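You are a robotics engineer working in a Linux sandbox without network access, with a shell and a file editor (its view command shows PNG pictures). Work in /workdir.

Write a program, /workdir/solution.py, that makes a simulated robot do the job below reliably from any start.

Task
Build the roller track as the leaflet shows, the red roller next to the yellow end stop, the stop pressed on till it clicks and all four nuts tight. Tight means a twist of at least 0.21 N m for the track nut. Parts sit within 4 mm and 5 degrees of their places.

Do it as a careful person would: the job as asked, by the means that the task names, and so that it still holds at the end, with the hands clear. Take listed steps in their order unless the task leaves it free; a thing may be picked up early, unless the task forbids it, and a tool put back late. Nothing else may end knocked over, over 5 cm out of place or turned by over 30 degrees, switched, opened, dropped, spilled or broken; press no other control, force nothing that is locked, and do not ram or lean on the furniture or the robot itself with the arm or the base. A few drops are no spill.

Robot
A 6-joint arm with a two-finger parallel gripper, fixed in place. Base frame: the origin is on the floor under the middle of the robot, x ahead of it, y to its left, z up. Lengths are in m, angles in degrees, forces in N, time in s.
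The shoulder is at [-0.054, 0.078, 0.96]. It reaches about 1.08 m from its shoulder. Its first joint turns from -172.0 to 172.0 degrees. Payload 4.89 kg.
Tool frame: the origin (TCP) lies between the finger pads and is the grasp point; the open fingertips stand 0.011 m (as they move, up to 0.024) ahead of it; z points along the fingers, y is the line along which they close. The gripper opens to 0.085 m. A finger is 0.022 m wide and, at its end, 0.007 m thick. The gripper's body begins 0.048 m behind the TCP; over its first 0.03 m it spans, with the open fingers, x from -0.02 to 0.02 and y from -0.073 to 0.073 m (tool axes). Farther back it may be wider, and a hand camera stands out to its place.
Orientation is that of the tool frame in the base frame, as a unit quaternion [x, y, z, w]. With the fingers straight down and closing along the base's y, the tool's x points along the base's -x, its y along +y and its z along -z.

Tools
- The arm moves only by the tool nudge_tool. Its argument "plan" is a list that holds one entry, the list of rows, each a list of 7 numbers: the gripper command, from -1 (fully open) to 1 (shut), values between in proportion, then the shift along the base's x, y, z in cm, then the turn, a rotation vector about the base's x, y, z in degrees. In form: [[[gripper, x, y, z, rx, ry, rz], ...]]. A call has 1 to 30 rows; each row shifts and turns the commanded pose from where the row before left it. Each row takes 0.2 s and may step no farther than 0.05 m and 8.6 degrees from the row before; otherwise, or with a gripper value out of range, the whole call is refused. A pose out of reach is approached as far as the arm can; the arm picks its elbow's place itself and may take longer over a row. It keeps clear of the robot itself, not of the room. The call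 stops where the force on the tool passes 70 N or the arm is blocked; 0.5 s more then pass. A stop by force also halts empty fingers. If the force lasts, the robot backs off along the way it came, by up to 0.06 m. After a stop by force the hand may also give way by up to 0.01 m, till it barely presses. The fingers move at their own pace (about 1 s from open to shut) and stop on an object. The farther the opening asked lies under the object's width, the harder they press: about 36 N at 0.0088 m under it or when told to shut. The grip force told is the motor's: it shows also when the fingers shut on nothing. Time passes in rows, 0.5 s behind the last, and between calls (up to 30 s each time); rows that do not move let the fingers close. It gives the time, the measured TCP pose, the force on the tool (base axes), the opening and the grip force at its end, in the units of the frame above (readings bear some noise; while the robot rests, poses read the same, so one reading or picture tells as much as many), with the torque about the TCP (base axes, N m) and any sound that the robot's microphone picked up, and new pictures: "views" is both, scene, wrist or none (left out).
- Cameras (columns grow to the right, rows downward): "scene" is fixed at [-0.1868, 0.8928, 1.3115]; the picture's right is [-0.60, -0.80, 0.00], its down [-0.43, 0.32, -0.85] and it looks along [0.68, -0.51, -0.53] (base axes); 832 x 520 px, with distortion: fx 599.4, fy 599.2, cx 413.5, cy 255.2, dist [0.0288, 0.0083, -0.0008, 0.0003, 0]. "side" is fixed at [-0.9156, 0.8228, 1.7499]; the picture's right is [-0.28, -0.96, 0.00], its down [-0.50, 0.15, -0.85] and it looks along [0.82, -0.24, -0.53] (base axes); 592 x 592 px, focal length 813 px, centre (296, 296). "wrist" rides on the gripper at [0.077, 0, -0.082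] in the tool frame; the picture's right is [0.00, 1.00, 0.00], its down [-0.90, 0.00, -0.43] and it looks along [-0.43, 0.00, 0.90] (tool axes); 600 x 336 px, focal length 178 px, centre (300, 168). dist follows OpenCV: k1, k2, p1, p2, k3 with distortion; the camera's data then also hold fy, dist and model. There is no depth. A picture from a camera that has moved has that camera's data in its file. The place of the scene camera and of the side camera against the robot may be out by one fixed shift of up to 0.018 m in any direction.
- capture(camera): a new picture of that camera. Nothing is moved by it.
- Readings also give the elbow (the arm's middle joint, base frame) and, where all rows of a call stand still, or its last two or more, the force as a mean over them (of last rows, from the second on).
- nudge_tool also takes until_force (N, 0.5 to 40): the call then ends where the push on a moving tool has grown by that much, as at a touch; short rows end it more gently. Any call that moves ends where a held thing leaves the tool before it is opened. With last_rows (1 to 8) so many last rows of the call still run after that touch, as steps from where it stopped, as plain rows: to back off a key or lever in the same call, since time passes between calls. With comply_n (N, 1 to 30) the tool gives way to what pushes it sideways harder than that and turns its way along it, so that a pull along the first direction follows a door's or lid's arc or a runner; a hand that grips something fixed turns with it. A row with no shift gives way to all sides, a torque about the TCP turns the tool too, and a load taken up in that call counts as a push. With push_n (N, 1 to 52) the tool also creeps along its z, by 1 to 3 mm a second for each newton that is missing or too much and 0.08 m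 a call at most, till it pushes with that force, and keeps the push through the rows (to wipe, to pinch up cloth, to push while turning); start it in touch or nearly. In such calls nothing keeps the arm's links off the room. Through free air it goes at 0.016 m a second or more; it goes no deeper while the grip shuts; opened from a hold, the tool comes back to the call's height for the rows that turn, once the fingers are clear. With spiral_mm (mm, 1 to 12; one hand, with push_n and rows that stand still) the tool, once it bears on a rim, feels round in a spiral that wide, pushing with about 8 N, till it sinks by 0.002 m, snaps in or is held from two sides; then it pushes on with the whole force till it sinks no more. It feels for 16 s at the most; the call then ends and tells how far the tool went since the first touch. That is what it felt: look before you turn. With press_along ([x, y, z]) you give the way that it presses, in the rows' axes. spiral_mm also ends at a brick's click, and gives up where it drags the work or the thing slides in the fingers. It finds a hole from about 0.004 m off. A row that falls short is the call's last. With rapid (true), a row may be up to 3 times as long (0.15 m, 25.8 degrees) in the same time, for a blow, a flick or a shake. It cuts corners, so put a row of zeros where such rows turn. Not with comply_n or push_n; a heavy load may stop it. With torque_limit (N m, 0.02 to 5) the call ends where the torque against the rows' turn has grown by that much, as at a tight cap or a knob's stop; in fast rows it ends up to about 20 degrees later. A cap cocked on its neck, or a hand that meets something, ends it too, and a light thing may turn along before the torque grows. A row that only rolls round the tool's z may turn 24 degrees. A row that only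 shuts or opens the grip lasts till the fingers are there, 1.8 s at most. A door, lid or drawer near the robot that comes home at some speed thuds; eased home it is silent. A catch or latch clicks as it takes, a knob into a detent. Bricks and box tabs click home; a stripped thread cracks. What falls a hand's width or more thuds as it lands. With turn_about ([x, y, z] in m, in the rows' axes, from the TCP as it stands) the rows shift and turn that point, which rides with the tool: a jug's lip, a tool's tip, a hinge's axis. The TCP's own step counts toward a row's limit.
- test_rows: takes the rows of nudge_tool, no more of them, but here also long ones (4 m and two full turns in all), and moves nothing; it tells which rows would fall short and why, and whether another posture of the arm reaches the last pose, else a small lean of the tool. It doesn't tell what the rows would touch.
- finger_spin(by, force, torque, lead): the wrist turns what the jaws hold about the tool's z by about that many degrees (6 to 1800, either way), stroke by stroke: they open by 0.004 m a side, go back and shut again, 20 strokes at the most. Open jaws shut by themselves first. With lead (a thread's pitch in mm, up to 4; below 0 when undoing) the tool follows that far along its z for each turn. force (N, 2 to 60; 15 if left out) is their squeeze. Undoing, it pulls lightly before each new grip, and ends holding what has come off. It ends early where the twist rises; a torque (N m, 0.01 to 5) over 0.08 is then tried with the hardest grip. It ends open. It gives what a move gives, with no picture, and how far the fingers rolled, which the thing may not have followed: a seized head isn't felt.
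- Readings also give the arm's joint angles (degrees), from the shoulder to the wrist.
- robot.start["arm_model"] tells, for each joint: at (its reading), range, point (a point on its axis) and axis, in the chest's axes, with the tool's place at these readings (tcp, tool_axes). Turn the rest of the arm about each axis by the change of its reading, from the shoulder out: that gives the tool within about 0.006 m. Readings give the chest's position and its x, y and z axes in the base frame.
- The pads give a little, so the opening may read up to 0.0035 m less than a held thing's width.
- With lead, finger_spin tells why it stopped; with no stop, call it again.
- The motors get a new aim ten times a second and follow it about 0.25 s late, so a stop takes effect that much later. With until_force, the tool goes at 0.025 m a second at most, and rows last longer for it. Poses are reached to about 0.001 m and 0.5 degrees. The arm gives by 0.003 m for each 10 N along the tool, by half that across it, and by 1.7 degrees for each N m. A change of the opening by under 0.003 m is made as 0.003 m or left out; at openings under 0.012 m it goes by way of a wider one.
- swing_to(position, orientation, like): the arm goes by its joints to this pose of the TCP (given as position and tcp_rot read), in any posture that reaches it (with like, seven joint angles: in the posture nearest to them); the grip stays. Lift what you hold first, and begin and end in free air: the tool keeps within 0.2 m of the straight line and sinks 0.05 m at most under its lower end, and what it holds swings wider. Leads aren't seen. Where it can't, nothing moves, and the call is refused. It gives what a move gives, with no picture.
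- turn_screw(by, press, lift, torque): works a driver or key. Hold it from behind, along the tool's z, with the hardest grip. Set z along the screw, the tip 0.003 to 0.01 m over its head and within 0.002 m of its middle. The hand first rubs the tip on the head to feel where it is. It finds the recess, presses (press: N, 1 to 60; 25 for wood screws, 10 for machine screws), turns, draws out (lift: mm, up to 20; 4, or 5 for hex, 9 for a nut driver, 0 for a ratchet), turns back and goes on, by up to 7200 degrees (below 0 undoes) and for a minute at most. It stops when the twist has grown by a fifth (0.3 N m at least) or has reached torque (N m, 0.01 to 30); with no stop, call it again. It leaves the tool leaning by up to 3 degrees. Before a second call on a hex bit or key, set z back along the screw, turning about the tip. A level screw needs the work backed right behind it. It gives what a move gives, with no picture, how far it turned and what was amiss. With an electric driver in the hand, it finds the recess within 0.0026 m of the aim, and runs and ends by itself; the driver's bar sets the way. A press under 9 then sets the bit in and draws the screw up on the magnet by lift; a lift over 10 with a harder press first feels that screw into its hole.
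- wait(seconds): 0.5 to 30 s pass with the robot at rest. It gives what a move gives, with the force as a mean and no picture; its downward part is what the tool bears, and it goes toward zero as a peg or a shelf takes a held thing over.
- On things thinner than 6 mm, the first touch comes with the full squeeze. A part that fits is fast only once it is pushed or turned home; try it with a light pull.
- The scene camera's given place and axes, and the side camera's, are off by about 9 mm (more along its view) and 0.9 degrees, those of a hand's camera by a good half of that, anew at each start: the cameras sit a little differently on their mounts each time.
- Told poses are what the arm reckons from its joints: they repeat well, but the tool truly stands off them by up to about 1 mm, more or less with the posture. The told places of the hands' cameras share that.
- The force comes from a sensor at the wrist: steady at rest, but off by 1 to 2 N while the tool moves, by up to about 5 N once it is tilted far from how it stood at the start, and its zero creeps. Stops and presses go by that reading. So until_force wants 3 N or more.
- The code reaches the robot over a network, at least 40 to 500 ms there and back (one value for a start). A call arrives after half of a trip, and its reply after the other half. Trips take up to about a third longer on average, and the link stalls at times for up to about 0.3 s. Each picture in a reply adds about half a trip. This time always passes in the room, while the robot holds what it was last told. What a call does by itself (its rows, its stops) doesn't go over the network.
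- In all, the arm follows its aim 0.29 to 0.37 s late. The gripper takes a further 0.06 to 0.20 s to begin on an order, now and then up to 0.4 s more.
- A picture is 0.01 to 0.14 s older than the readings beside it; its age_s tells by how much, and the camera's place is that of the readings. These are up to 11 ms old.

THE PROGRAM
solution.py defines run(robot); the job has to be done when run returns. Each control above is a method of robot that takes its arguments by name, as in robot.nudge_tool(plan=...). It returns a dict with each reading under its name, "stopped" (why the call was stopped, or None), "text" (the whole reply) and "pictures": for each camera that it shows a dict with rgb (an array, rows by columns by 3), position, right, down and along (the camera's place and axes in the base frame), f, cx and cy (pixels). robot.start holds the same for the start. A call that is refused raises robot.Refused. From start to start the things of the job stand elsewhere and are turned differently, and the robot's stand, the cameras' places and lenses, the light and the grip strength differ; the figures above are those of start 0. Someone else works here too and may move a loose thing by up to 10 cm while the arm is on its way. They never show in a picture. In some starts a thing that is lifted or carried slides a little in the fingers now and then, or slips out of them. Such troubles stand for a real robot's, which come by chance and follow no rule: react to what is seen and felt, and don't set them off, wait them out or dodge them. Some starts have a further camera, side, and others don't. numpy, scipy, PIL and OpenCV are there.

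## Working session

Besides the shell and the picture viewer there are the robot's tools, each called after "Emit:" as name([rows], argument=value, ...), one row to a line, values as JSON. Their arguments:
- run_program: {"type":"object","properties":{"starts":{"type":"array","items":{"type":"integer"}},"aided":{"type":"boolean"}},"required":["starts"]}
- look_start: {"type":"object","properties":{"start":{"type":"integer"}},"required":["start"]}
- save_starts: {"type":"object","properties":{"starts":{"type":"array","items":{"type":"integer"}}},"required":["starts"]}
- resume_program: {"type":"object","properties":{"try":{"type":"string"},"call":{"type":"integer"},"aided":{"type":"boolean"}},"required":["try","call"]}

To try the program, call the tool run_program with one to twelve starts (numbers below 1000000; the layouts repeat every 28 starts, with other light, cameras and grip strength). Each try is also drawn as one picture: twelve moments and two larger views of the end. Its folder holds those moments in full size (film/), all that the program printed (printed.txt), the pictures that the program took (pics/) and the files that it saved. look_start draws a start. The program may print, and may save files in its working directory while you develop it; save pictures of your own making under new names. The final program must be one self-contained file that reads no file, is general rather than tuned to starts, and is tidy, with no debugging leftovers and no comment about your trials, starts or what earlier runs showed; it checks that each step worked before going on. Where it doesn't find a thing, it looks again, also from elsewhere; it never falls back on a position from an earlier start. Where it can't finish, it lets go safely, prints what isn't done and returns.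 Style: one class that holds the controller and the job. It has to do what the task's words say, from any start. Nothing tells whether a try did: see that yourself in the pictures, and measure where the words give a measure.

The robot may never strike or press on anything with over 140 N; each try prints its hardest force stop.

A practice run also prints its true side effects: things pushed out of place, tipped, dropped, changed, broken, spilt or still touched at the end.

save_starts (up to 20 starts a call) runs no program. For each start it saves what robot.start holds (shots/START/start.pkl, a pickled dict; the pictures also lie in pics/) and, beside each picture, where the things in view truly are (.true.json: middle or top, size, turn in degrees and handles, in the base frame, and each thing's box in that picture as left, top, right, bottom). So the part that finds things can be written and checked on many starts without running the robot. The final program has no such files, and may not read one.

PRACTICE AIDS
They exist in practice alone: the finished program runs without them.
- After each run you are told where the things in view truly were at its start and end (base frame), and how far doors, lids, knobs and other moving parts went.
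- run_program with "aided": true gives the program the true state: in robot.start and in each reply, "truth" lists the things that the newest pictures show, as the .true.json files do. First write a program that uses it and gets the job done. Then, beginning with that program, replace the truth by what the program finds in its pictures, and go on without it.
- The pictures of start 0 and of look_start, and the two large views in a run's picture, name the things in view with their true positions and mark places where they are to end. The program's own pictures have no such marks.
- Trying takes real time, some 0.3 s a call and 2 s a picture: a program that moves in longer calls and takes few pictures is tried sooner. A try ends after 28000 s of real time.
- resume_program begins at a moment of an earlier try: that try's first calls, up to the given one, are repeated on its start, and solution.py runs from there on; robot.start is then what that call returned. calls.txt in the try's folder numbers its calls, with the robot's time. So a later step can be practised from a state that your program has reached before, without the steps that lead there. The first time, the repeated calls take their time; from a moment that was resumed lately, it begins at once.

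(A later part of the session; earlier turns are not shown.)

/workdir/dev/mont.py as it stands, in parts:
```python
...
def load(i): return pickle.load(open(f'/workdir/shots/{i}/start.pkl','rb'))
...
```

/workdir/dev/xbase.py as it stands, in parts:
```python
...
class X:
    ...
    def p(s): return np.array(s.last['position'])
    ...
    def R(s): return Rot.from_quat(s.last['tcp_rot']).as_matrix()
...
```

```bash
cd /workdir; cat dev/ba1.py; cat dev/sheet.py dev/crop.py dev/mont.py; cat solution.py; ls shots/0 shots/0/pics; cat shots/0/pics/*wrist.true.json | head -c 3000
```

```text
import sys; sys.path.insert(0,'/workdir/dev')
from ba import *
pics=[loadpic(f) for f in sorted(glob.glob(sys.argv[1]+'/pics/*wrist.png'))[2:]]
lin=float(sys.argv[2]); intr=int(sys.argv[3])
D=dict(bedt=6,bx=155,by=100,a0=-60,a1=18,a2=60,aw=8,ah=23,rx=150,ry=10,rh=136,rr=3.5,rz=30,pitch=42,sw=6,kx=150,ky=10,kh=136,kr=3.5,kz=18,sx=31,sy=42,sz=18,nr=3.5,nz=16,nR=13.5)
names=list(D)
def models(v):
    d={k:x/1000 for k,x in zip(names,v)};globals().update(d)
    m={}
    m['bed']=np.vstack([poly(rect(-bx,bx,-by,by),bedt,bedt,[60,40,60,40]),poly([(a0,-aw),(a1,-aw),(a1,-ah),(a2,0),(a1,ah),(a1,aw),(a0,aw)],bedt,0,[20,3,12,12,3,20,4])])
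    xs=[-rx]+[(i-2.5)*pitch+s*sw for i in range(6) for s in(-1,1)]+[rx]
    m['rail']=np.vstack([poly(rect(xs[2*i],xs[2*i+1],-ry,ry),rz,rz,[6,4,6,4]) for i in range(7)]+[circ(s*rh,0,rz,rr,-1) for s in(-1,1)])
    m['bar']=np.vstack([poly(rect(-kx,kx,-ky,ky),kz,0.006,[50,5,50,5])]+[circ(s*kh,0,kz,kr,-1) for s in(-1,1)])
    m['stop']=poly(rect(-sx,sx,-sy,sy),sz,sz,[15,20,15,20])
    m['nut']=np.vstack([circ(0,0,nz,nr,-1),circ(0,0,nz,nR,1,24,nz)])
    return m
obj=[('bed',.651,.454,-44),('rail',.785,.285,49),('rail',.753,.184,45),('bar',.857,.122,49),('bar',.899,.085,49),('stop',.594,.234,152),('nut',.442,.422,0),('nut',.413,.367,0),('nut',.507,.302,0),('nut',.496,.401,0)]
no=len(obj)
x=np.r_[np.zeros(10),0.74,np.array([[o[1],o[2],np.radians(o[3])] for o in obj]).ravel(),list(D.values()),np.zeros(len(pics)*3)]
x0=x.copy()
sig=np.r_[[.005]*3,[.01]*3,[2,2,2,.01] if intr else [1e-6]*4,.002,[.002,.002,.02]*no,[1.]*len(D),[.0002]*len(pics)*3]
def unpack(x): return x[:10],x[10],x[11:11+3*no].reshape(-1,3),x[11+3*no:11+3*no+len(D)],x[11+3*no+len(D):].reshape(-1,3)
for it,reach in enumerate([7,5,3,2,1.5,1.5]):
    cal,z,po,dv,pe=unpack(x);m=models(dv);obs=[]
    for j,p in enumerate(pics):
        for i,o in enumerate(obj):
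            t=np.r_[po[i,:2],z]+pe[j]
            if np.linalg.norm(t-p['position'])>0.42: continue
            idx,q,n=measure(p,cal,m[o[0]],Rz(np.degrees(po[i,2])),t,reach,lin)
            if len(idx)>5: obs.append((j,i,idx,q,n))
    def res(x,parts=False):
        cal,z,po,dv,pe=unpack(x);m=models(dv);r=[]
        for j,i,idx,q,n in obs:
            c,s=np.cos(po[i,2]),np.sin(po[i,2])
            P=m[obj[i][0]][idx,:3]@np.array([[c,s,0],[-s,c,0],[0,0,1]])+np.r_[po[i,:2],z]+pe[j]
            r.append(((proj(pics[j],cal,P)-q)*n).sum(1))
        return r if parts else np.concatenate(r)
    act=np.arange(len(x)) if it>=2 else np.arange(11+3*no)
    r=res(x);J=np.array([(res(x+np.eye(len(x))[k]*sig[k]*1e-3)-r)/1e-3 for k in act]).T
    dx=np.zeros(len(act))
    for k in range(15):
        e=r+J@dx;sc=max(0.25,reach*0.6**k);w=1/(1+(e/sc)**2)**2/0.3**2
        dx=np.linalg.solve(J.T@(J*w[:,None])+np.eye(len(act)),-J.T@(w*r)-((x-x0)/sig)[act])
    x[act]+=dx*sig[act];r=res(x)
    print(reach,len(r),np.median(abs(r)))
cal,z,po,dv,pe=unpack(x)
print('cal',np.round(cal[:3]*1000,2),np.round(np.degrees(cal[3:6]),3),np.round(cal[6:],3),'z',z)
print(np.c_[po[:,:2],np.degrees(po[:,2])].round(4))
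print({k:round(float(v),2) for k,v in zip(names,dv)})
print((pe*1000).round(2).T)
np.save('/workdir/dev/cal.npy',x)
import sys,cv2,numpy as np,glob,os
def sheet(files,out,cols=2,sc=1.5):
    ims=[]
    for f in files:
        im=cv2.imread(f); im=cv2.resize(im,(int(600*sc),int(336*sc)),interpolation=cv2.INTER_CUBIC)
        cv2.putText(im,os.path.basename(f)[:10],(5,22),0,0.7,(0,255,255),2); ims.append(im)
    while len(ims)%cols: ims.append(np.zeros_like(ims[0]))
    cv2.imwrite(out,np.vstack([np.hstack(ims[i:i+cols]) for i in range(0,len(ims),cols)]))
if __name__=='__main__':
    fs=sorted(glob.glob(sys.argv[1]+'/pics/*wrist.png')); a,b=int(sys.argv[2]),int(sys.argv[3])
    sheet(fs[a:b],sys.argv[4] if len(sys.argv)>4 else '/workdir/v/a.png',int(sys.argv[5]) if len(sys.argv)>5 else 2,float(sys.argv[6]) if len(sys.argv)>6 else 1.5)
import sys,cv2,numpy as np
def crops(lst,out,cols=3,size=500):
    ims=[]
    for f,cx,cy,r in lst:
        im=cv2.imread(f) if isinstance(f,str) else f
        c=cv2.getRectSubPix(im,(2*r,2*r),(cx,cy)); ims.append(cv2.resize(c,(size,size),interpolation=cv2.INTER_CUBIC))
    while len(ims)%cols: ims.append(np.zeros_like(ims[0]))
    cv2.imwrite(out,np.vstack([np.hstack(ims[i:i+cols]) for i in range(0,len(ims),cols)]))
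import pickle,sys,numpy as np,cv2
def load(i): return pickle.load(open(f'/workdir/shots/{i}/start.pkl','rb'))
if __name__=='__main__':
  for b in range(0,28,6):
    ims=[]
    for i in range(b,min(28,b+6)):
        s=load(i); im=s['pictures']['scene']['rgb'] if 'pictures' in s else s['scene']['rgb']
        im=cv2.resize(im,(832,520)) if im.shape[:2]!=(520,832) else im.copy()
        cv2.putText(im,str(i),(10,30),0,1,(255,255,0),2)
        ims.append(im)
    while len(ims)<6: ims.append(np.zeros_like(ims[0]))
    m=np.vstack([np.hstack(ims[k:k+2]) for k in (0,2,4)])
    cv2.imwrite(f'/workdir/v/m{b}.png',m[:,:,::-1])
import numpy as np, pickle, time
from scipy.spatial.transform import Rotation as Rot
def Rz(a): return Rot.from_euler('z',a,degrees=True).as_matrix()
def Ry(a): return Rot.from_euler('y',a,degrees=True).as_matrix()
def Rx(a): return Rot.from_euler('x',a,degrees=True).as_matrix()
R0=np.diag([-1.,1,-1])
def down(h,pitch=0,roll=0): return Rz(h)@Ry(pitch)@Rx(roll)@R0
def u(a): return np.array([np.cos(np.radians(a)),np.sin(np.radians(a)),0])
Z=np.array([0,0,1.])
def tip(w): return 0.011+np.sqrt(.05715**2-(w/2-.0057)**2)-.0437
LOG=open('log.txt','w')
class X:
    def __init__(s,robot,g=-1):
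        s.r=robot; s.last=robot.start; s.g=g; s.sync()
    def sync(s): s.cp=s.p; s.cR=s.R
    @property
    def p(s): return np.array(s.last['position'])
    @property
    def R(s): return Rot.from_quat(s.last['tcp_rot']).as_matrix()
    def show(s,tag='',ref=None):
        r=s.last
        p=r['position'] if ref is None else np.round(ref[1].T@(s.p-ref[0])*1000,1)
        F=np.array(r.get('mean force',r['wrist_force']));T=np.array(r['ft_torque'])
        if ref is not None: F=ref[1].T@F;T=ref[1].T@T
        extra=[l for l in r['text'].split('\n') if l.split(':')[0] not in('time','position','tcp_rot','wrist_force','mean force','ft_torque','width','grasp_force','joint angles','elbow','chest position','chest axes',"joints allow a turn about the tool's z of")]
        print(tag,'t',r['time'],'p',p,'dR',np.round(Rot.from_matrix((np.eye(3) if ref is None else ref[1].T)@s.R@s.cR.T@(np.eye(3) if ref is None else ref[1])).as_rotvec(degrees=True),2),'F',F.round(1),'T',T.round(2),'w',r['width'],r['grasp_force'],'STOP' if r['stopped'] else '',[e[:150] for e in extra if not e.startswith('stopped in row')],file=LOG,flush=True)
    def nudge(s,rows,**k):
        s.last=s.r.nudge_tool(plan=[[[float(x) for x in r] for r in rows]],**k)
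        for r in rows:
            s.cp=s.cp+np.array(r[1:4])/100; s.cR=Rot.from_rotvec(r[4:],degrees=True).as_matrix()@s.cR
        if s.last['stopped'] or 'push_n' in k or 'comply_n' in k: s.sync()
        return s.last
    def move(s,p,R=None,step=0.04,astep=8,hold=2,**k):
        p=np.array(p,float); R=s.cR if R is None else R
        while True:
            d=p-s.cp; w=Rot.from_matrix(R@s.cR.T).as_rotvec(degrees=True)
            n=int(max(1,np.ceil(np.linalg.norm(d)/step),np.ceil(np.linalg.norm(w)/astep)))
            row=[s.g,*(d/n*100),*(w/n)]
            if n+hold<=30:
                return s.nudge([row]*n+[[s.g,0,0,0,0,0,0]]*hold,**k)
            s.nudge([row]*min(n,30),**{a:b for a,b in k.items() if a!='views'})
            if s.last['stopped']: return s.last
    def by(s,d,**k): return s.move(s.cp+d,**k)
    def grip(s,w,n=2,**k):
        s.g=float(np.clip(1-2*w/0.085,-1,1)); return s.nudge([[s.g,0,0,0,0,0,0]]*n,**k)
    def cam_at(s,target,dist,h,tilt=0,**k):
        R=down(h,25.5-tilt)
        al=R@np.array([-0.43,0,0.9028]); c=np.array(target)-al*dist
        s.move(c-R@np.array([0.077,0,-0.082]),R,views='wrist',**k); s.show('cam')
    def truth(s,name): return [t for t in s.r.start['truth'] if t['name']==name]
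BY=-43.70;BR=Rz(BY);B=np.array([.6502,.4543,.7396]);ref=(B,BR)
def bed(x,y,z): return B+BR@np.array([x,y,z])/1000
def run(robot):
    x=X(robot,g=1-2*.0413/.085)
    x.nudge([[x.g,0,0,0,0,0,20.5]]*10+[[x.g,0,0,0,0,0,0]]);print(x.last['joint angles'],file=LOG)
    x.move(bed(-136,-88,75),down(90));print(x.last['joint angles'],file=LOG)
    x.grip(0);x.show('g',ref)
    for i in range(22):
        x.nudge([[1,0,0,0,0,0,-2]]*3+[[1,0,0,0,0,0,0]]*2);x.show('twist %d'%(6*i+6),ref)
        if x.last['ft_torque'][2]>0.9:break
    x.grip(.04);x.show('g',ref)
    x.by(Z*.08,views='wrist')
    c=np.array([.593,.2343,.7396]);H=u(151.87)
    S=np.c_[Z,np.cross(H,Z),H]
    def pick(h,pitch,tp,w,wo):
        x.g=1-2*wo/.085
        R=down(h,pitch);P=tp-R[:,2]*tip(w)
        x.move([*x.cp[:2],.90]);x.move([*P[:2],.90],down(h));
        x.move(P-R[:,2]*.06,R,views='both');x.show('pre')
        x.move(P,R,step=.004,until_force=5,views='both');x.show('at')
        x.grip(0,views='wrist');x.show('grip')
        rel=x.R.T@(c-x.p),x.R.T@S
        x.by(Z*.06,views='wrist');x.show('lift')
        return rel
    def put(rel,h,pitch,spot,wo,f=4,depth=.004):
        R2=down(h,pitch);P2=spot-R2@rel[0]
        x.move(P2+Z*.06,down(h));x.move(P2+Z*.06,R2,views='both');x.show('turned')
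        x.move(P2+Z*.01,R2,step=.02,views='both')
        x.move(P2-Z*depth,R2,step=.002,until_force=f,views='both');x.show('stood')
        out=x.p+x.R@rel[0],x.R@rel[1];print(out,file=LOG)
        x.grip(wo);x.by(-R2[:,2]*.06,views='both');x.show('back')
        return out
    h=-118.13
    rel=pick(h,45,c+u(h)*.012+Z*.0105,.062,.08)
    c,S=put(rel,0,-45,np.array([.56,.27,.7396+.042]),.08)
    H=S[:,2];h=np.degrees(np.arctan2(H[1],H[0]))
    rel=pick(h,45,c+Z*.02+H*.005,.018,.04)
    c,S=put(rel,0,-45,np.array([.56,.27,.7396+.031]),.04)
    rel=pick(45,0,c*0+c+Z*.012,.018,.04) if 0 else pick(0,0,c+Z*.012,.018,.04)
    R2=down(BY+90);P2=bed(141,0,8+31)-R2@rel[0]
    x.by(Z*.04)
    x.move(P2+Z*.08,R2,views='both');x.move(P2+Z*.025,R2,views='both');x.show('hover',ref)
    x.move(P2-Z*.003,R2,step=.002,until_force=5,views='both');x.show('in',ref)
    for i in range(10):
        x.by(-Z*.0015,step=.002);x.show('press',ref)
        if x.last['wrist_force'][2]>50:break
    x.grip(.028);x.by(Z*.06,views='both')
shots/0:
pics
start.pkl

shots/0/pics:
000_scene.json
000_scene.png
000_scene.true.json
000_side.json
000_side.png
000_side.true.json
000_wrist.json
000_wrist.png
000_wrist.true.json
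{"time_s": 0.0, "things": [{"name": "track bed", "centre": [0.651, 0.454, 0.769], "size": [0.31, 0.2, 0.058], "yaw": -44.0, "tilt": 0, "foot_top_z": [0.74, 0.798], "box": [245, 235, 367, 314]}, {"name": "side rail", "centre": [0.785, 0.285, 0.755], "size": [0.3, 0.02, 0.03], "yaw": 49.0, "tilt": 0, "foot_top_z": [0.74, 0.77], "box": [205, 284, 262, 316]}, {"name": "keeper bar", "centre": [0.857, 0.122, 0.755], "size": [0.3, 0.02, 0.006], "yaw": 49.0, "tilt": 0, "foot_top_z": [0.752, 0.758], "box": [213, 321, 229, 331]}, {"name": "side rail", "centre": [0.753, 0.184, 0.755], "size": [0.3, 0.02, 0.03], "yaw": 45.0, "tilt": 0, "foot_top_z": [0.74, 0.77], "box": [202, 288, 249, 321]}, {"name": "keeper bar", "centre": [0.899, 0.085, 0.755], "size": [0.3, 0.02, 0.006], "yaw": 49.0, "tilt": 0, "foot_top_z": [0.752, 0.758]}, {"name": "track roller", "centre": [0.351, 0.632, 0.76], "size": [0.028, 0.028, 0.188], "yaw": -53.0, "tilt": 90, "foot_top_z": [0.746, 0.774], "box": [366, 168, 410, 226]}, {"name": "track roller", "centre": [0.377, 0.598, 0.76], "size": [0.028, 0.028, 0.188], "yaw": -53.0, "tilt": 90, "foot_top_z": [0.746, 0.774], "box": [348, 180, 372, 214]}, {"name": "track roller", "centre": [0.404, 0.564, 0.76], "size": [0.028, 0.028, 0.188], "yaw": -53.0, "tilt": 90, "foot_top_z": [0.746, 0.774], "box": [330, 191, 373, 245]}, {"name": "track roller", "centre": [0.273, 0.734, 0.76], "size": [0.028, 0.028, 0.188], "yaw": -53.0, "tilt": 90, "foot_top_z": [0.746, 0.774], "box": [429, 129, 470, 201]}, {"name": "track roller", "centre": [0.299, 0.7, 0.76], "size": [0.028, 0.028, 0.188], "yaw": -53.0, "tilt": 90, "foot_top_z": [0.746, 0.774], "box": [407, 143, 449, 211]}, {"name": "brake roller", "centre": [0.325, 0.666, 0.76], "size": [0.028, 0.028, 0.188], "yaw": -53.0, "tilt":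 90, "foot_top_z": [0.746, 0.774], "box": [386, 156, 429, 220]}, {"name": "track nut", "centre": [0.442, 0.422, 0.748], "size": [0.028, 0.028, 0.016], "yaw": -175.0, "tilt": 0, "foot_top_z": [0.74, 0.756], "box": [286, 223, 298, 235]}, {"name": "track nut", "centre": [0.413, 0.367, 0.748], "size": [0.028, 0.028, 0.016], "yaw": 21.0, "tilt": 0, "foot_top_z": [0.74, 0.756], "box": [262, 213, 274, 225]}, {"name": "track nut", "centre": [0.507, 0.302, 0.748], "size": [0.028, 0.028, 0.016], "yaw": -45.0, "tilt": 0, "foot_top_z": [0.74, 0.756], "box": [240, 242, 252, 253]}, {"name": "track nut", "centre": [0.496, 0.401, 0.748], "size": [0.028, 0.028, 0.016], "yaw": -24.0, "tilt": 0, "foot_top_z": [0.74, 0.756], "box": [278, 239, 289, 250]}, {"name": "end stop", "centre": [0.594, 0.234, 0.749], "size": [0.018, 0.084, 0.062], "yaw": 152.0, "tilt": 90, "foot_top_z": [0.74, 0.758], "box": [214, 257, 244, 282]}]}
```

View /workdir/start0/pics/000_scene.png

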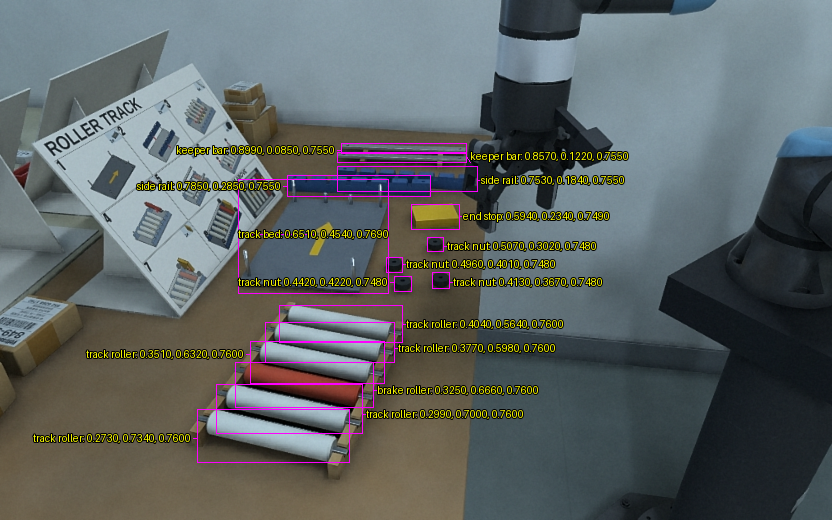

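```bash
cd /workdir; python3 -c "
import sys; sys.path.insert(0,'dev')
from mont import load
import numpy as np,cv2
ims=[]
for i in range(28):
    s=load(i); p=s['pictures']['wrist']; im=p['rgb'].copy(); print(i,im.shape,p['f'],p.get('dist'),list(s['pictures']),s['position'], s['pictures']['scene']['rgb'].shape, np.round(s['pictures']['scene']['position'],2))
    im=cv2.resize(im,(450,252),interpolation=cv2.INTER_AREA)
    cv2.putText(im,str(i),(10,30),0,1,(255,255,0),2); ims.append(im)
cv2.imwrite('v/w.png',np.vstack([np.hstack(ims[k:k+4]) for k in range(0,28,4)])[:,:,::-1])
"
```

```text
0 (336, 600, 3) 177.5 None ['scene', 'wrist', 'side'] [0.1986, 0.4418, 0.9942] (520, 832, 3) [-0.19  0.89  1.31]
1 (336, 600, 3) 177.5 None ['scene', 'wrist', 'side'] [0.4086, 0.3941, 1.0606] (520, 832, 3) [-0.4   0.73  1.07]
2 (336, 600, 3) 177.5 None ['scene', 'wrist', 'side'] [0.5557, 0.0741, 1.0093] (520, 832, 3) [-0.31  0.96  1.17]
3 (336, 600, 3) 177.5 None ['scene', 'wrist', 'side'] [0.1572, 0.5848, 1.0087] (520, 832, 3) [-0.43  1.02  1.39]
4 (336, 600, 3) 177.5 None ['scene', 'wrist', 'side'] [0.5606, 0.0044, 1.082] (520, 832, 3) [0.24 0.7  1.14]
5 (336, 600, 3) 177.5 None ['scene', 'wrist', 'side'] [0.6316, 0.0394, 1.0549] (520, 832, 3) [-0.61  0.69  1.12]
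6 (336, 600, 3) 177.5 None ['scene', 'wrist', 'side'] [0.5236, 0.2006, 1.016] (520, 832, 3) [-0.24  0.96  1.12]
7 (336, 600, 3) 177.5 None ['scene', 'wrist', 'side'] [0.4222, 0.3727, 0.9846] (520, 832, 3) [-0.67  0.59  1.23]
8 (336, 600, 3) 177.5 None ['scene', 'wrist', 'side'] [0.3531, 0.4281, 0.9989] (520, 832, 3) [-0.44  0.22  1.18]
9 (336, 600, 3) 177.5 None ['scene', 'wrist', 'side'] [0.3969, 0.1716, 1.0261] (520, 832, 3) [-0.28  0.57  1.12]
10 (336, 600, 3) 177.5 None ['scene', 'wrist', 'side'] [0.1149, 0.6241, 1.0643] (520, 832, 3) [-0.19  0.96  1.17]
11 (336, 600, 3) 177.5 None ['scene', 'wrist', 'side'] [0.5024, 0.2491, 0.9857] (520, 832, 3) [0.29 1.1  1.12]
12 (336, 600, 3) 177.5 None ['scene', 'wrist', 'side'] [0.3735, 0.4535, 1.0438] (520, 832, 3) [-0.32  0.81  1.12]
13 (336, 600, 3) 177.5 None ['scene', 'wrist', 'side'] [0.0201, 0.5803, 1.0328] (520, 832, 3) [-0.26  0.96  1.27]
14 (336, 600, 3) 177.5 None ['scene', 'wrist', 'side'] [0.4741, 0.3393, 1.0386] (520, 832, 3) [-0.31  0.69  1.07]
15 (336, 600, 3) 177.5 None ['scene', 'wrist', 'side'] [0.5308, 0.2819, 1.0614] (520, 832, 3) [-0.64  0.98  1.14]
16 (336, 600, 3) 177.5 None ['scene', 'wrist', 'side'] [0.1345, 0.4251, 1.037] (520, 832, 3) [-0.4   0.61  1.14]
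17 (336, 600, 3) 177.5 None ['scene', 'wrist', 'side'] [0.4916, -0.1407, 0.9825] (520, 832, 3) [0.64 0.9  1.06]
18 (336, 600, 3) 177.5 None ['scene', 'wrist', 'side'] [0.5383, 0.1837, 0.9815] (520, 832, 3) [0.43 0.79 1.27]
19 (336, 600, 3) 177.5 None ['scene', 'wrist', 'side'] [0.4372, 0.4197, 0.9785] (520, 832, 3) [-0.31  0.38  1.17]
20 (336, 600, 3) 177.5 None ['scene', 'wrist', 'side'] [0.5604, 0.0038, 1.0654] (520, 832, 3) [0.39 0.66 1.26]
21 (336, 600, 3) 177.5 None ['scene', 'wrist', 'side'] [0.4405, -0.2012, 1.0721] (520, 832, 3) [0.44 0.71 1.25]
22 (336, 600, 3) 177.5 None ['scene', 'wrist', 'side'] [0.5587, 0.0683, 1.0758] (520, 832, 3) [-0.78  0.71  1.26]
23 (336, 600, 3) 177.5 None ['scene', 'wrist', 'side'] [0.5537, 0.0845, 0.9942] (520, 832, 3) [-0.66  0.89  1.33]
24 (336, 600, 3) 177.5 None ['scene', 'wrist', 'side'] [0.5563, 0.0725, 0.9964] (520, 832, 3) [-0.39  0.77  1.24]
25 (336, 600, 3) 177.5 None ['scene', 'wrist', 'side'] [0.5472, 0.1851, 1.0473] (520, 832, 3) [0.12 1.06 1.21]
26 (336, 600, 3) 177.5 None ['scene', 'wrist', 'side'] [0.0813, -0.4572, 1.0345] (520, 832, 3) [1.01 0.34 1.22]
27 (336, 600, 3) 177.5 None ['scene', 'wrist', 'side'] [0.6231, -0.0455, 1.0254] (520, 832, 3) [0.44 0.73 1.3 ]
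```

View /workdir/v/w.png

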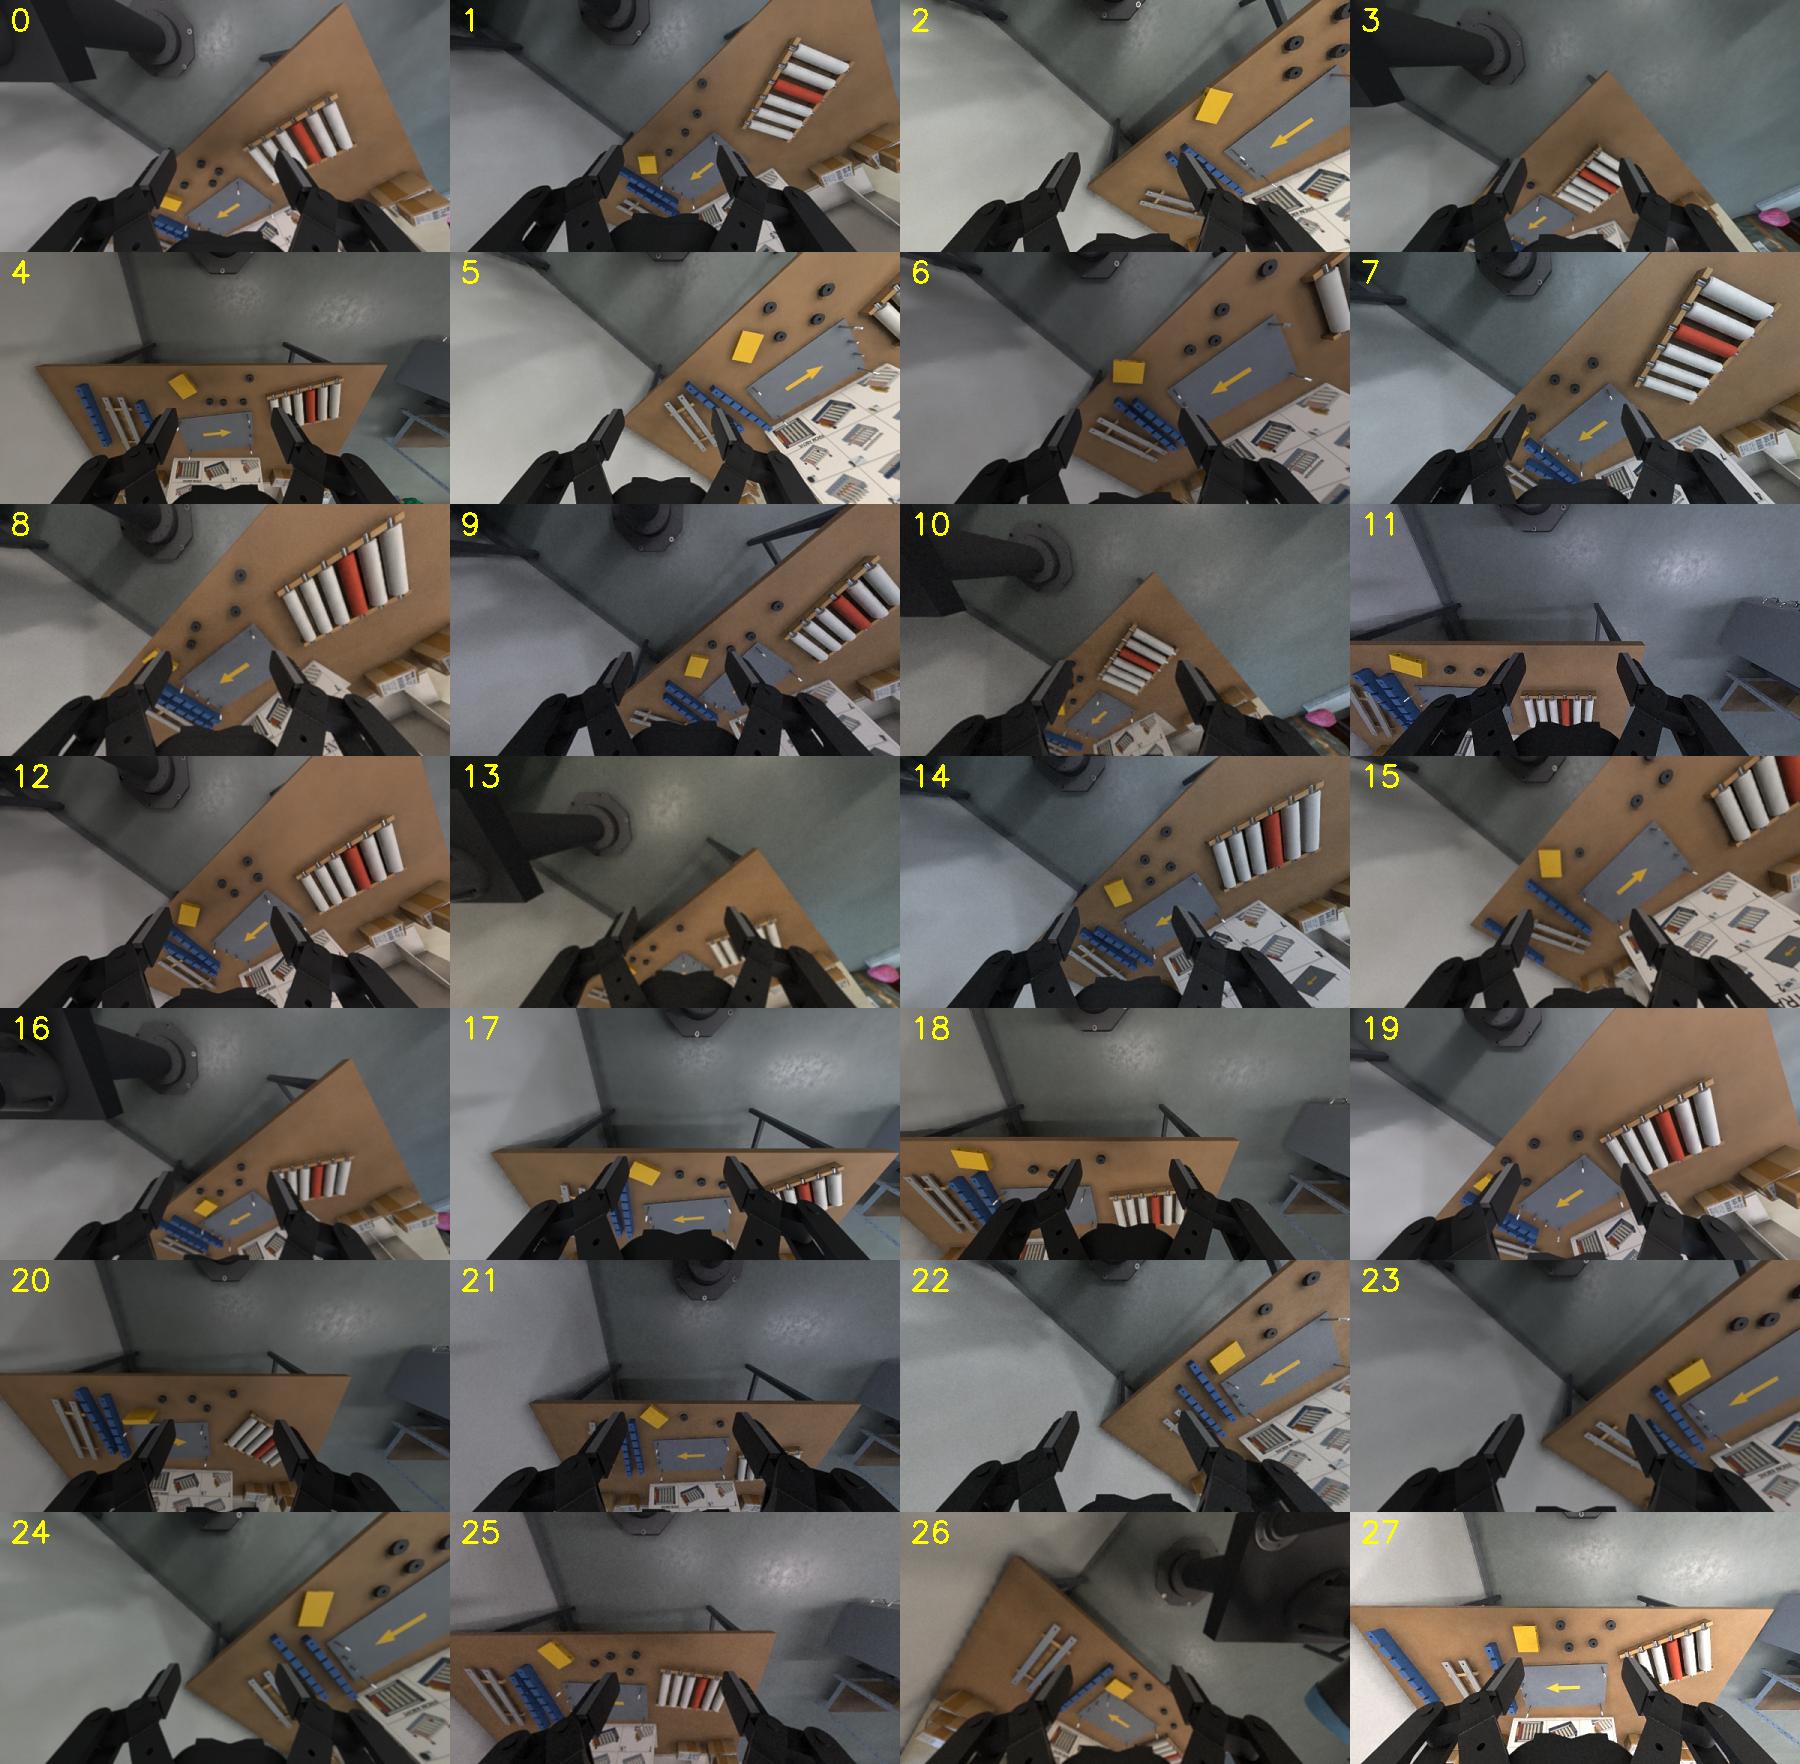

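```bash
cd /workdir; python3 -c "
import sys; sys.path.insert(0,'dev')
from mont import load
import numpy as np,cv2
from scipy.spatial.transform import Rotation as Rot
for i in range(28):
    s=load(i); p=s['pictures']['wrist']; R=Rot.from_quat(s['tcp_rot']).as_matrix()
    print(i,np.round(R.T@(np.array(p['position'])-s['position']),4),np.round(R.T@p['right'],3),np.round(R.T@p['along'],3),s['joint angles'],s['chest position'])
s=load(5)
print(s.keys()); print(s['text']); print(s['arm_model']); print({k:v for k,v in s['pictures']['wrist'].items() if k!='rgb'})
"
```

```text
0 [ 0.0774 -0.0001 -0.0814] [ 0.     1.    -0.001] [-0.429  0.001  0.903] [55.8, -2.7, 0.0, 114.9, 112.2, 90.0, 55.8] [0.0003, -0.0001, 0.9599]
1 [ 0.0775 -0.0003 -0.0816] [-0.  1. -0.] [-0.431  0.     0.902] [33.8, 3.4, 0.0, 98.6, 102.0, 90.0, 33.8] [0.0, 0.0, 0.96]
2 [ 0.077  -0.0003 -0.0816] [ 0.  1. -0.] [-0.43   0.     0.903] [-7.0, 1.9, 0.0, 108.0, 109.9, 90.0, -7.0] [-0.0001, 0.0001, 0.96]
3 [ 0.0771  0.0004 -0.0816] [-0.     1.     0.002] [-0.429 -0.002  0.903] [67.5, 14.3, 0.0, 93.7, 108.0, 90.0, 67.6] [0.0, 0.0001, 0.9602]
4 [ 0.077   0.0005 -0.0816] [0.001 1.    0.001] [-0.431 -0.001  0.902] [-15.0, -0.7, 0.0, 99.6, 99.0, 90.0, -15.0] [-0.0, 0.0001, 0.9601]
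5 [ 0.0766 -0.0001 -0.0817] [-0.002  1.     0.001] [-0.431 -0.002  0.903] [-9.7, 9.9, 0.0, 92.2, 102.2, 89.9, -9.7] [-0.0, 0.0002, 0.9601]
6 [ 0.0771 -0.0002 -0.0815] [ 0.  1. -0.] [-0.43   0.     0.903] [8.0, 2.1, 0.0, 106.7, 108.9, 90.0, 8.0] [0.0, -0.0, 0.9599]
7 [ 0.0763  0.0001 -0.0814] [-0.     1.     0.001] [-0.43  -0.001  0.903] [30.9, 5.8, 0.0, 107.7, 113.5, 90.0, 30.8] [-0.0, -0.0, 0.9601]
8 [ 0.0768  0.     -0.0815] [-0.001  1.     0.001] [-0.431 -0.001  0.903] [40.6, 4.9, 0.0, 106.5, 111.3, 90.0, 40.5] [-0.0, 0.0001, 0.96]
9 [ 0.0769 -0.0002 -0.0817] [0.001 1.    0.001] [-0.431 -0.     0.902] [6.2, -17.3, 0.0, 121.7, 104.4, 89.9, 6.3] [-0.0, 0.0001, 0.96]
10 [ 0.0769 -0.0003 -0.0814] [ 0.     1.    -0.001] [-0.431  0.001  0.902] [72.6, 17.0, 0.0, 81.8, 98.8, 90.0, 72.6] [-0.0, 0.0001, 0.9599]
11 [ 0.0769  0.0004 -0.0813] [ 0.     1.    -0.002] [-0.431  0.002  0.902] [14.1, 4.0, 0.0, 109.4, 113.5, 90.0, 14.1] [0.0001, -0.0001, 0.9601]
12 [ 0.0772  0.0004 -0.0816] [ 0.  1. -0.] [-0.43   0.     0.903] [41.2, 7.4, 0.0, 96.7, 104.1, 90.0, 41.2] [0.0001, -0.0003, 0.9599]
13 [ 0.0761 -0.0002 -0.0808] [ 0.001  1.    -0.001] [-0.43   0.001  0.903] [80.6, 11.9, 0.0, 93.1, 104.9, 90.0, 80.7] [0.0, -0.0, 0.9601]
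14 [ 0.0772  0.0003 -0.0815] [0.001 1.    0.   ] [-0.429  0.     0.904] [24.8, 5.4, 0.0, 99.7, 105.1, 90.0, 24.8] [-0.0001, 0.0001, 0.9601]
15 [ 0.0769  0.0003 -0.0818] [ 0.     1.    -0.001] [-0.429  0.001  0.903] [16.8, 6.4, 0.0, 95.2, 101.8, 90.0, 16.8] [0.0001, -0.0, 0.9601]
16 [ 0.0771  0.0001 -0.0817] [ 0.     1.    -0.001] [-0.432  0.001  0.902] [62.0, -9.4, 0.0, 114.2, 105.0, 90.1, 61.9] [0.0002, 0.0001, 0.9601]
17 [ 0.0769  0.     -0.0812] [-0.001  1.     0.002] [-0.431 -0.002  0.902] [-35.2, -3.2, 0.0, 117.3, 114.1, 90.0, -35.2] [0.0, 0.0001, 0.96]
18 [ 0.0745 -0.0002 -0.0758] [-0.001  1.    -0.002] [-0.431  0.001  0.902] [5.9, 4.9, 0.0, 109.2, 114.1, 90.0, 5.9] [0.0001, -0.0001, 0.96]
19 [ 0.0767  0.0003 -0.0816] [ 0.001  1.    -0.001] [-0.429  0.001  0.904] [34.3, 12.0, 0.0, 101.3, 113.2, 90.0, 34.3] [0.0001, 0.0, 0.9601]
20 [ 0.0768 -0.0001 -0.0813] [ 0.001  1.    -0.002] [-0.43   0.002  0.903] [-15.1, -0.3, 0.0, 101.7, 101.5, 90.0, -15.1] [0.0, 0.0, 0.9599]
21 [ 0.0771  0.0003 -0.0814] [-0.001  1.    -0.001] [-0.429  0.     0.903] [-45.9, -10.5, 0.0, 109.9, 99.4, 90.2, -45.9] [0.0001, -0.0001, 0.9599]
22 [ 0.0772 -0.0002 -0.0817] [0.001 1.    0.001] [-0.43  -0.     0.903] [-7.6, -0.1, 0.0, 100.0, 99.8, 90.0, -7.6] [-0.0, -0.0001, 0.9601]
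23 [ 0.0767  0.0005 -0.0815] [0.001 1.    0.002] [-0.43  -0.002  0.903] [-5.8, 2.7, 0.0, 109.5, 112.2, 90.0, -5.8] [-0.0001, 0.0, 0.96]
24 [ 0.0766  0.0002 -0.0813] [-0.001  1.     0.001] [-0.431 -0.001  0.902] [-7.3, 2.7, 0.0, 109.2, 111.8, 89.8, -7.2] [0.0003, 0.0, 0.9601]
25 [ 0.0769 -0.0004 -0.0815] [-0.     1.     0.001] [-0.429 -0.001  0.903] [5.9, 3.1, 0.0, 100.9, 104.1, 90.0, 5.9] [-0.0, -0.0001, 0.9601]
26 [ 0.0771 -0.0004 -0.0817] [-0.002  1.    -0.001] [-0.43   0.001  0.903] [-104.4, -5.4, 0.0, 111.2, 105.9, 90.0, -104.3] [0.0, -0.0, 0.96]
27 [ 0.0768  0.0002 -0.0815] [0.003 1.    0.   ] [-0.43   0.001  0.903] [-18.3, 9.9, 0.0, 96.6, 106.5, 90.0, -18.4] [0.0001, -0.0001, 0.96]
dict_keys(['stopped', 'text', 'time', 'position', 'tcp_rot', 'wrist_force', 'ft_torque', 'width', 'grasp_force', 'joint angles', 'elbow', 'chest position', 'chest axes', 'pictures', 'arm_model'])
time: 0.0
position: [0.6316, 0.0394, 1.0549]
tcp_rot: [0.0, 1.0, 0.001, 0.001]
wrist_force: [0.0, 0.0, 0.0]
ft_torque: [0.0, 0.0, 0.0]
width: 0.0851
grasp_force: 0.1
joint angles: [-9.7, 9.9, 0.0, 92.2, 102.2, 89.9, -9.7]
elbow: [0.133, -0.0049, 1.3788]
chest position: [-0.0, 0.0002, 0.9601]
chest axes: [[1.0, 0.0004, 0.0], [-0.0004, 1.0, 0.0], [0.0, 0.0, 1.0]]
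{'at': [-9.66, 9.91, 0.0, 92.16, 102.19, 89.92, -9.66], 'range': [[-170.0, 170.0], [-95.0, 112.0], [0.0, 0.0], [2.0, 164.0], [-66.0, 273.0], [-170.0, 170.0], [-175.0, 175.0]], 'point': [[0.06, 0.0, 0.0], [0.0832, 0.136, 0.0], [0.0832, 0.136, 0.0], [0.1333, -0.0054, 0.4187], [0.5112, -0.0697, 0.3367], [0.5325, 0.0555, 0.3367], [0.6313, 0.0388, 0.2369]], 'axis': [[0.0, 0.0, 1.0], [0.1679, 0.9858, 0.0], [0.0, 0.0, 0.0], [0.1679, 0.9858, 0.0], [-0.1679, -0.9858, 0.0], [-0.9858, 0.1679, -0.0021], [0.0023, 0.0011, -1.0]], 'slides': [False, False, False, False, False, False, False], 'tcp': [0.6316, 0.0389, 0.0949], 'tool_axes': [[-1.0, 0.0001, -0.0023], [0.0001, 1.0, 0.0011], [0.0023, 0.0011, -1.0]]}
{'position': array([0.5548, 0.0391, 1.1364]), 'right': array([2.1e-03, 1.0e+00, 7.0e-04]), 'down': array([ 0.9017, -0.0021,  0.4325]), 'along': array([ 4.325e-01, -3.000e-04, -9.017e-01]), 'f': 177.5, 'cx': 300.0, 'cy': 168.0, 'age_s': 0.039}
```

```bash
cd /workdir; cat > dev/lay.py <<'EOF'
import sys,json,glob; sys.path.insert(0,'/workdir/dev')
from mont import load
import numpy as np,cv2
def truth(i):
    out=[]
    for f in glob.glob(f'/workdir/shots/{i}/pics/*.true.json'):
        for t in json.load(open(f))['things']:
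            if not any(t['name']==o['name'] and t['centre']==o['centre'] for o in out): out.append(t)
    return out
def u(a): return np.array([np.cos(np.radians(a)),np.sin(np.radians(a)),0])
def foot(t):
    c=np.array(t['centre']);n=t['name'];y=t['yaw']
    if 'nut' in n: return np.array([c+.014*u(a) for a in range(0,360,30)])
    a,b={'track bed':(.155,.1),'side rail':(.15,.01),'keeper bar':(.15,.01),'end stop':(.031,.042)}.get(n,(.014,.094))
    return np.array([c+s*a*u(y)+r*b*u(y+90) for s,r in((1,1),(-1,1),(-1,-1),(1,-1))])
def dense(P): return np.vstack([np.linspace(P[i],P[(i+1)%len(P)],100) for i in range(len(P))])[:,:2]
if __name__=='__main__':
  ims=[]
  for i in range(28):
    T=truth(i);b=[t for t in T if t['name']=='track bed'][0];c=np.array(b['centre']);c[2]=.74
    n=u(b['yaw']+90);n*=np.sign(n@c);e=np.array([n[1],-n[0],0])
    s=load(i);p=s['pictures']['side']
    A,B=np.meshgrid(np.arange(-.7,.7,.0025),np.arange(.42,-.36,-.0025));P=c+A[...,None]*e+B[...,None]*n
    q=P-p['position'];z=q@p['along'];im=cv2.remap(p['rgb'],(q@p['right']/z*p['f']+p['cx']).astype('f4'),(q@p['down']/z*p['f']+p['cy']).astype('f4'),1)
    for t in T:
        F=foot(t)-c;cv2.polylines(im,[np.c_[(F@e+.7)/.0025,(.42-F@n)/.0025].round().astype(int)],True,(0,255,0))
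    cv2.putText(im,str(i),(10,30),0,1,(255,255,0),2);ims.append(im)
    g={}
    for a in range(len(T)):
        for k in range(a):
            d=np.linalg.norm(dense(foot(T[a]))[:,None]-dense(foot(T[k]))[None],axis=2).min()
            key='-'.join(sorted([T[a]['name'].split()[1],T[k]['name'].split()[1]]));g[key]=min(g.get(key,9),d)
    print(i,len(T),{k:int(v*1000) for k,v in sorted(g.items()) if v<.06 and k not in('bar-bar','roller-roller')})
  for k in range(0,28,15):
    x=ims[k:k+15];x+=[0*x[0]]*(15-len(x))
    cv2.imwrite(f'/workdir/v/lay{k}.png',np.vstack([np.hstack(x[j:j+3]) for j in range(0,15,3)])[:,:,::-1])
EOF
python3 dev/lay.py
```

```text
0 16 {'bed-nut': 32, 'bed-rail': 41, 'bed-stop': 48, 'nut-nut': 30, 'rail-rail': 18}
1 16 {'bed-nut': 44, 'bed-rail': 35, 'bed-stop': 31, 'nut-nut': 48, 'nut-stop': 40, 'rail-rail': 26, 'rail-stop': 29}
2 16 {'bar-rail': 38, 'bed-nut': 19, 'bed-rail': 52, 'nut-nut': 39, 'rail-rail': 31}
3 16 {'bar-rail': 16, 'bed-nut': 23, 'bed-rail': 32, 'bed-roller': 49, 'nut-nut': 39, 'nut-stop': 49, 'rail-rail': 25}
4 16 {'bar-rail': 42, 'bed-nut': 36, 'nut-nut': 24, 'nut-stop': 48}
5 16 {'bar-rail': 26, 'bed-nut': 39, 'bed-rail': 24, 'bed-roller': 39, 'nut-nut': 38, 'nut-stop': 37, 'rail-rail': 25}
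6 16 {'bar-rail': 22, 'bed-nut': 26, 'nut-nut': 34, 'rail-rail': 17, 'rail-stop': 40}
7 16 {'bar-rail': 58, 'bed-nut': 41, 'bed-rail': 23, 'bed-roller': 48, 'bed-stop': 47, 'nut-nut': 32, 'nut-stop': 39, 'rail-rail': 20, 'rail-stop': 18}
8 16 {'bar-rail': 26, 'bed-nut': 44, 'bed-rail': 28, 'bed-stop': 43, 'nut-nut': 31, 'rail-rail': 26, 'rail-stop': 30}
9 16 {'bar-rail': 34, 'bed-nut': 21, 'bed-rail': 15, 'nut-nut': 38, 'nut-stop': 39, 'rail-rail': 35}
10 16 {'bar-rail': 28, 'bed-nut': 38, 'bed-stop': 39, 'nut-nut': 30, 'nut-stop': 33}
11 16 {'bar-rail': 18, 'bed-nut': 51, 'bed-rail': 49, 'bed-stop': 49, 'nut-nut': 28, 'nut-stop': 59, 'rail-rail': 19, 'rail-stop': 45}
12 16 {'bar-rail': 29, 'bed-nut': 39, 'bed-rail': 47, 'bed-roller': 55, 'nut-nut': 25, 'rail-rail': 21, 'rail-stop': 33}
13 16 {'bar-rail': 21, 'bed-rail': 46, 'bed-roller': 56, 'nut-nut': 31, 'nut-stop': 26, 'rail-rail': 43, 'rail-stop': 34}
14 16 {'bar-rail': 45, 'bed-nut': 52, 'bed-rail': 33, 'bed-roller': 42, 'bed-stop': 48, 'nut-nut': 45, 'rail-rail': 26}
15 16 {'bar-rail': 36, 'bed-nut': 58, 'nut-nut': 37, 'nut-stop': 43, 'rail-stop': 38}
16 16 {'bar-rail': 51, 'bed-nut': 57, 'bed-rail': 24, 'bed-roller': 30, 'bed-stop': 23, 'nut-nut': 44, 'nut-stop': 29, 'rail-rail': 45}
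17 16 {'bed-nut': 48, 'bed-rail': 43, 'nut-nut': 33, 'nut-stop': 44, 'rail-rail': 23, 'rail-stop': 19}
18 16 {'bed-nut': 46, 'bed-rail': 23, 'nut-nut': 31, 'rail-rail': 37, 'rail-stop': 21}
19 16 {'bed-nut': 32, 'bed-rail': 58, 'bed-roller': 39, 'nut-roller': 44, 'nut-stop': 56, 'rail-rail': 22, 'rail-stop': 46}
20 16 {'bar-rail': 30, 'bed-nut': 48, 'bed-rail': 24, 'bed-stop': 21, 'nut-nut': 34, 'nut-stop': 29, 'rail-rail': 26}
21 16 {'bar-rail': 36, 'bed-rail': 57, 'bed-roller': 53, 'nut-nut': 46, 'nut-stop': 59, 'rail-rail': 16, 'rail-stop': 44}
22 16 {'bar-rail': 30, 'bed-nut': 36, 'bed-rail': 27, 'bed-stop': 40, 'nut-nut': 44, 'nut-roller': 53, 'rail-rail': 42, 'rail-stop': 35}
23 16 {'bed-rail': 19, 'bed-stop': 36, 'nut-nut': 34, 'rail-rail': 37, 'rail-stop': 24}
24 16 {'bed-nut': 26, 'bed-rail': 23, 'nut-nut': 33, 'rail-rail': 41, 'rail-stop': 27}
25 16 {'bed-nut': 47, 'bed-rail': 51, 'bed-roller': 42, 'nut-nut': 37, 'nut-stop': 53, 'rail-rail': 20}
26 16 {'bar-rail': 52, 'bed-nut': 48, 'bed-rail': 56, 'bed-roller': 42, 'bed-stop': 6, 'nut-nut': 47, 'nut-roller': 55, 'nut-stop': 32, 'rail-rail': 36, 'rail-stop': 34}
27 16 {'bed-nut': 53, 'bed-rail': 38, 'bed-roller': 51, 'bed-stop': 59, 'nut-nut': 45, 'nut-stop': 56}
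```

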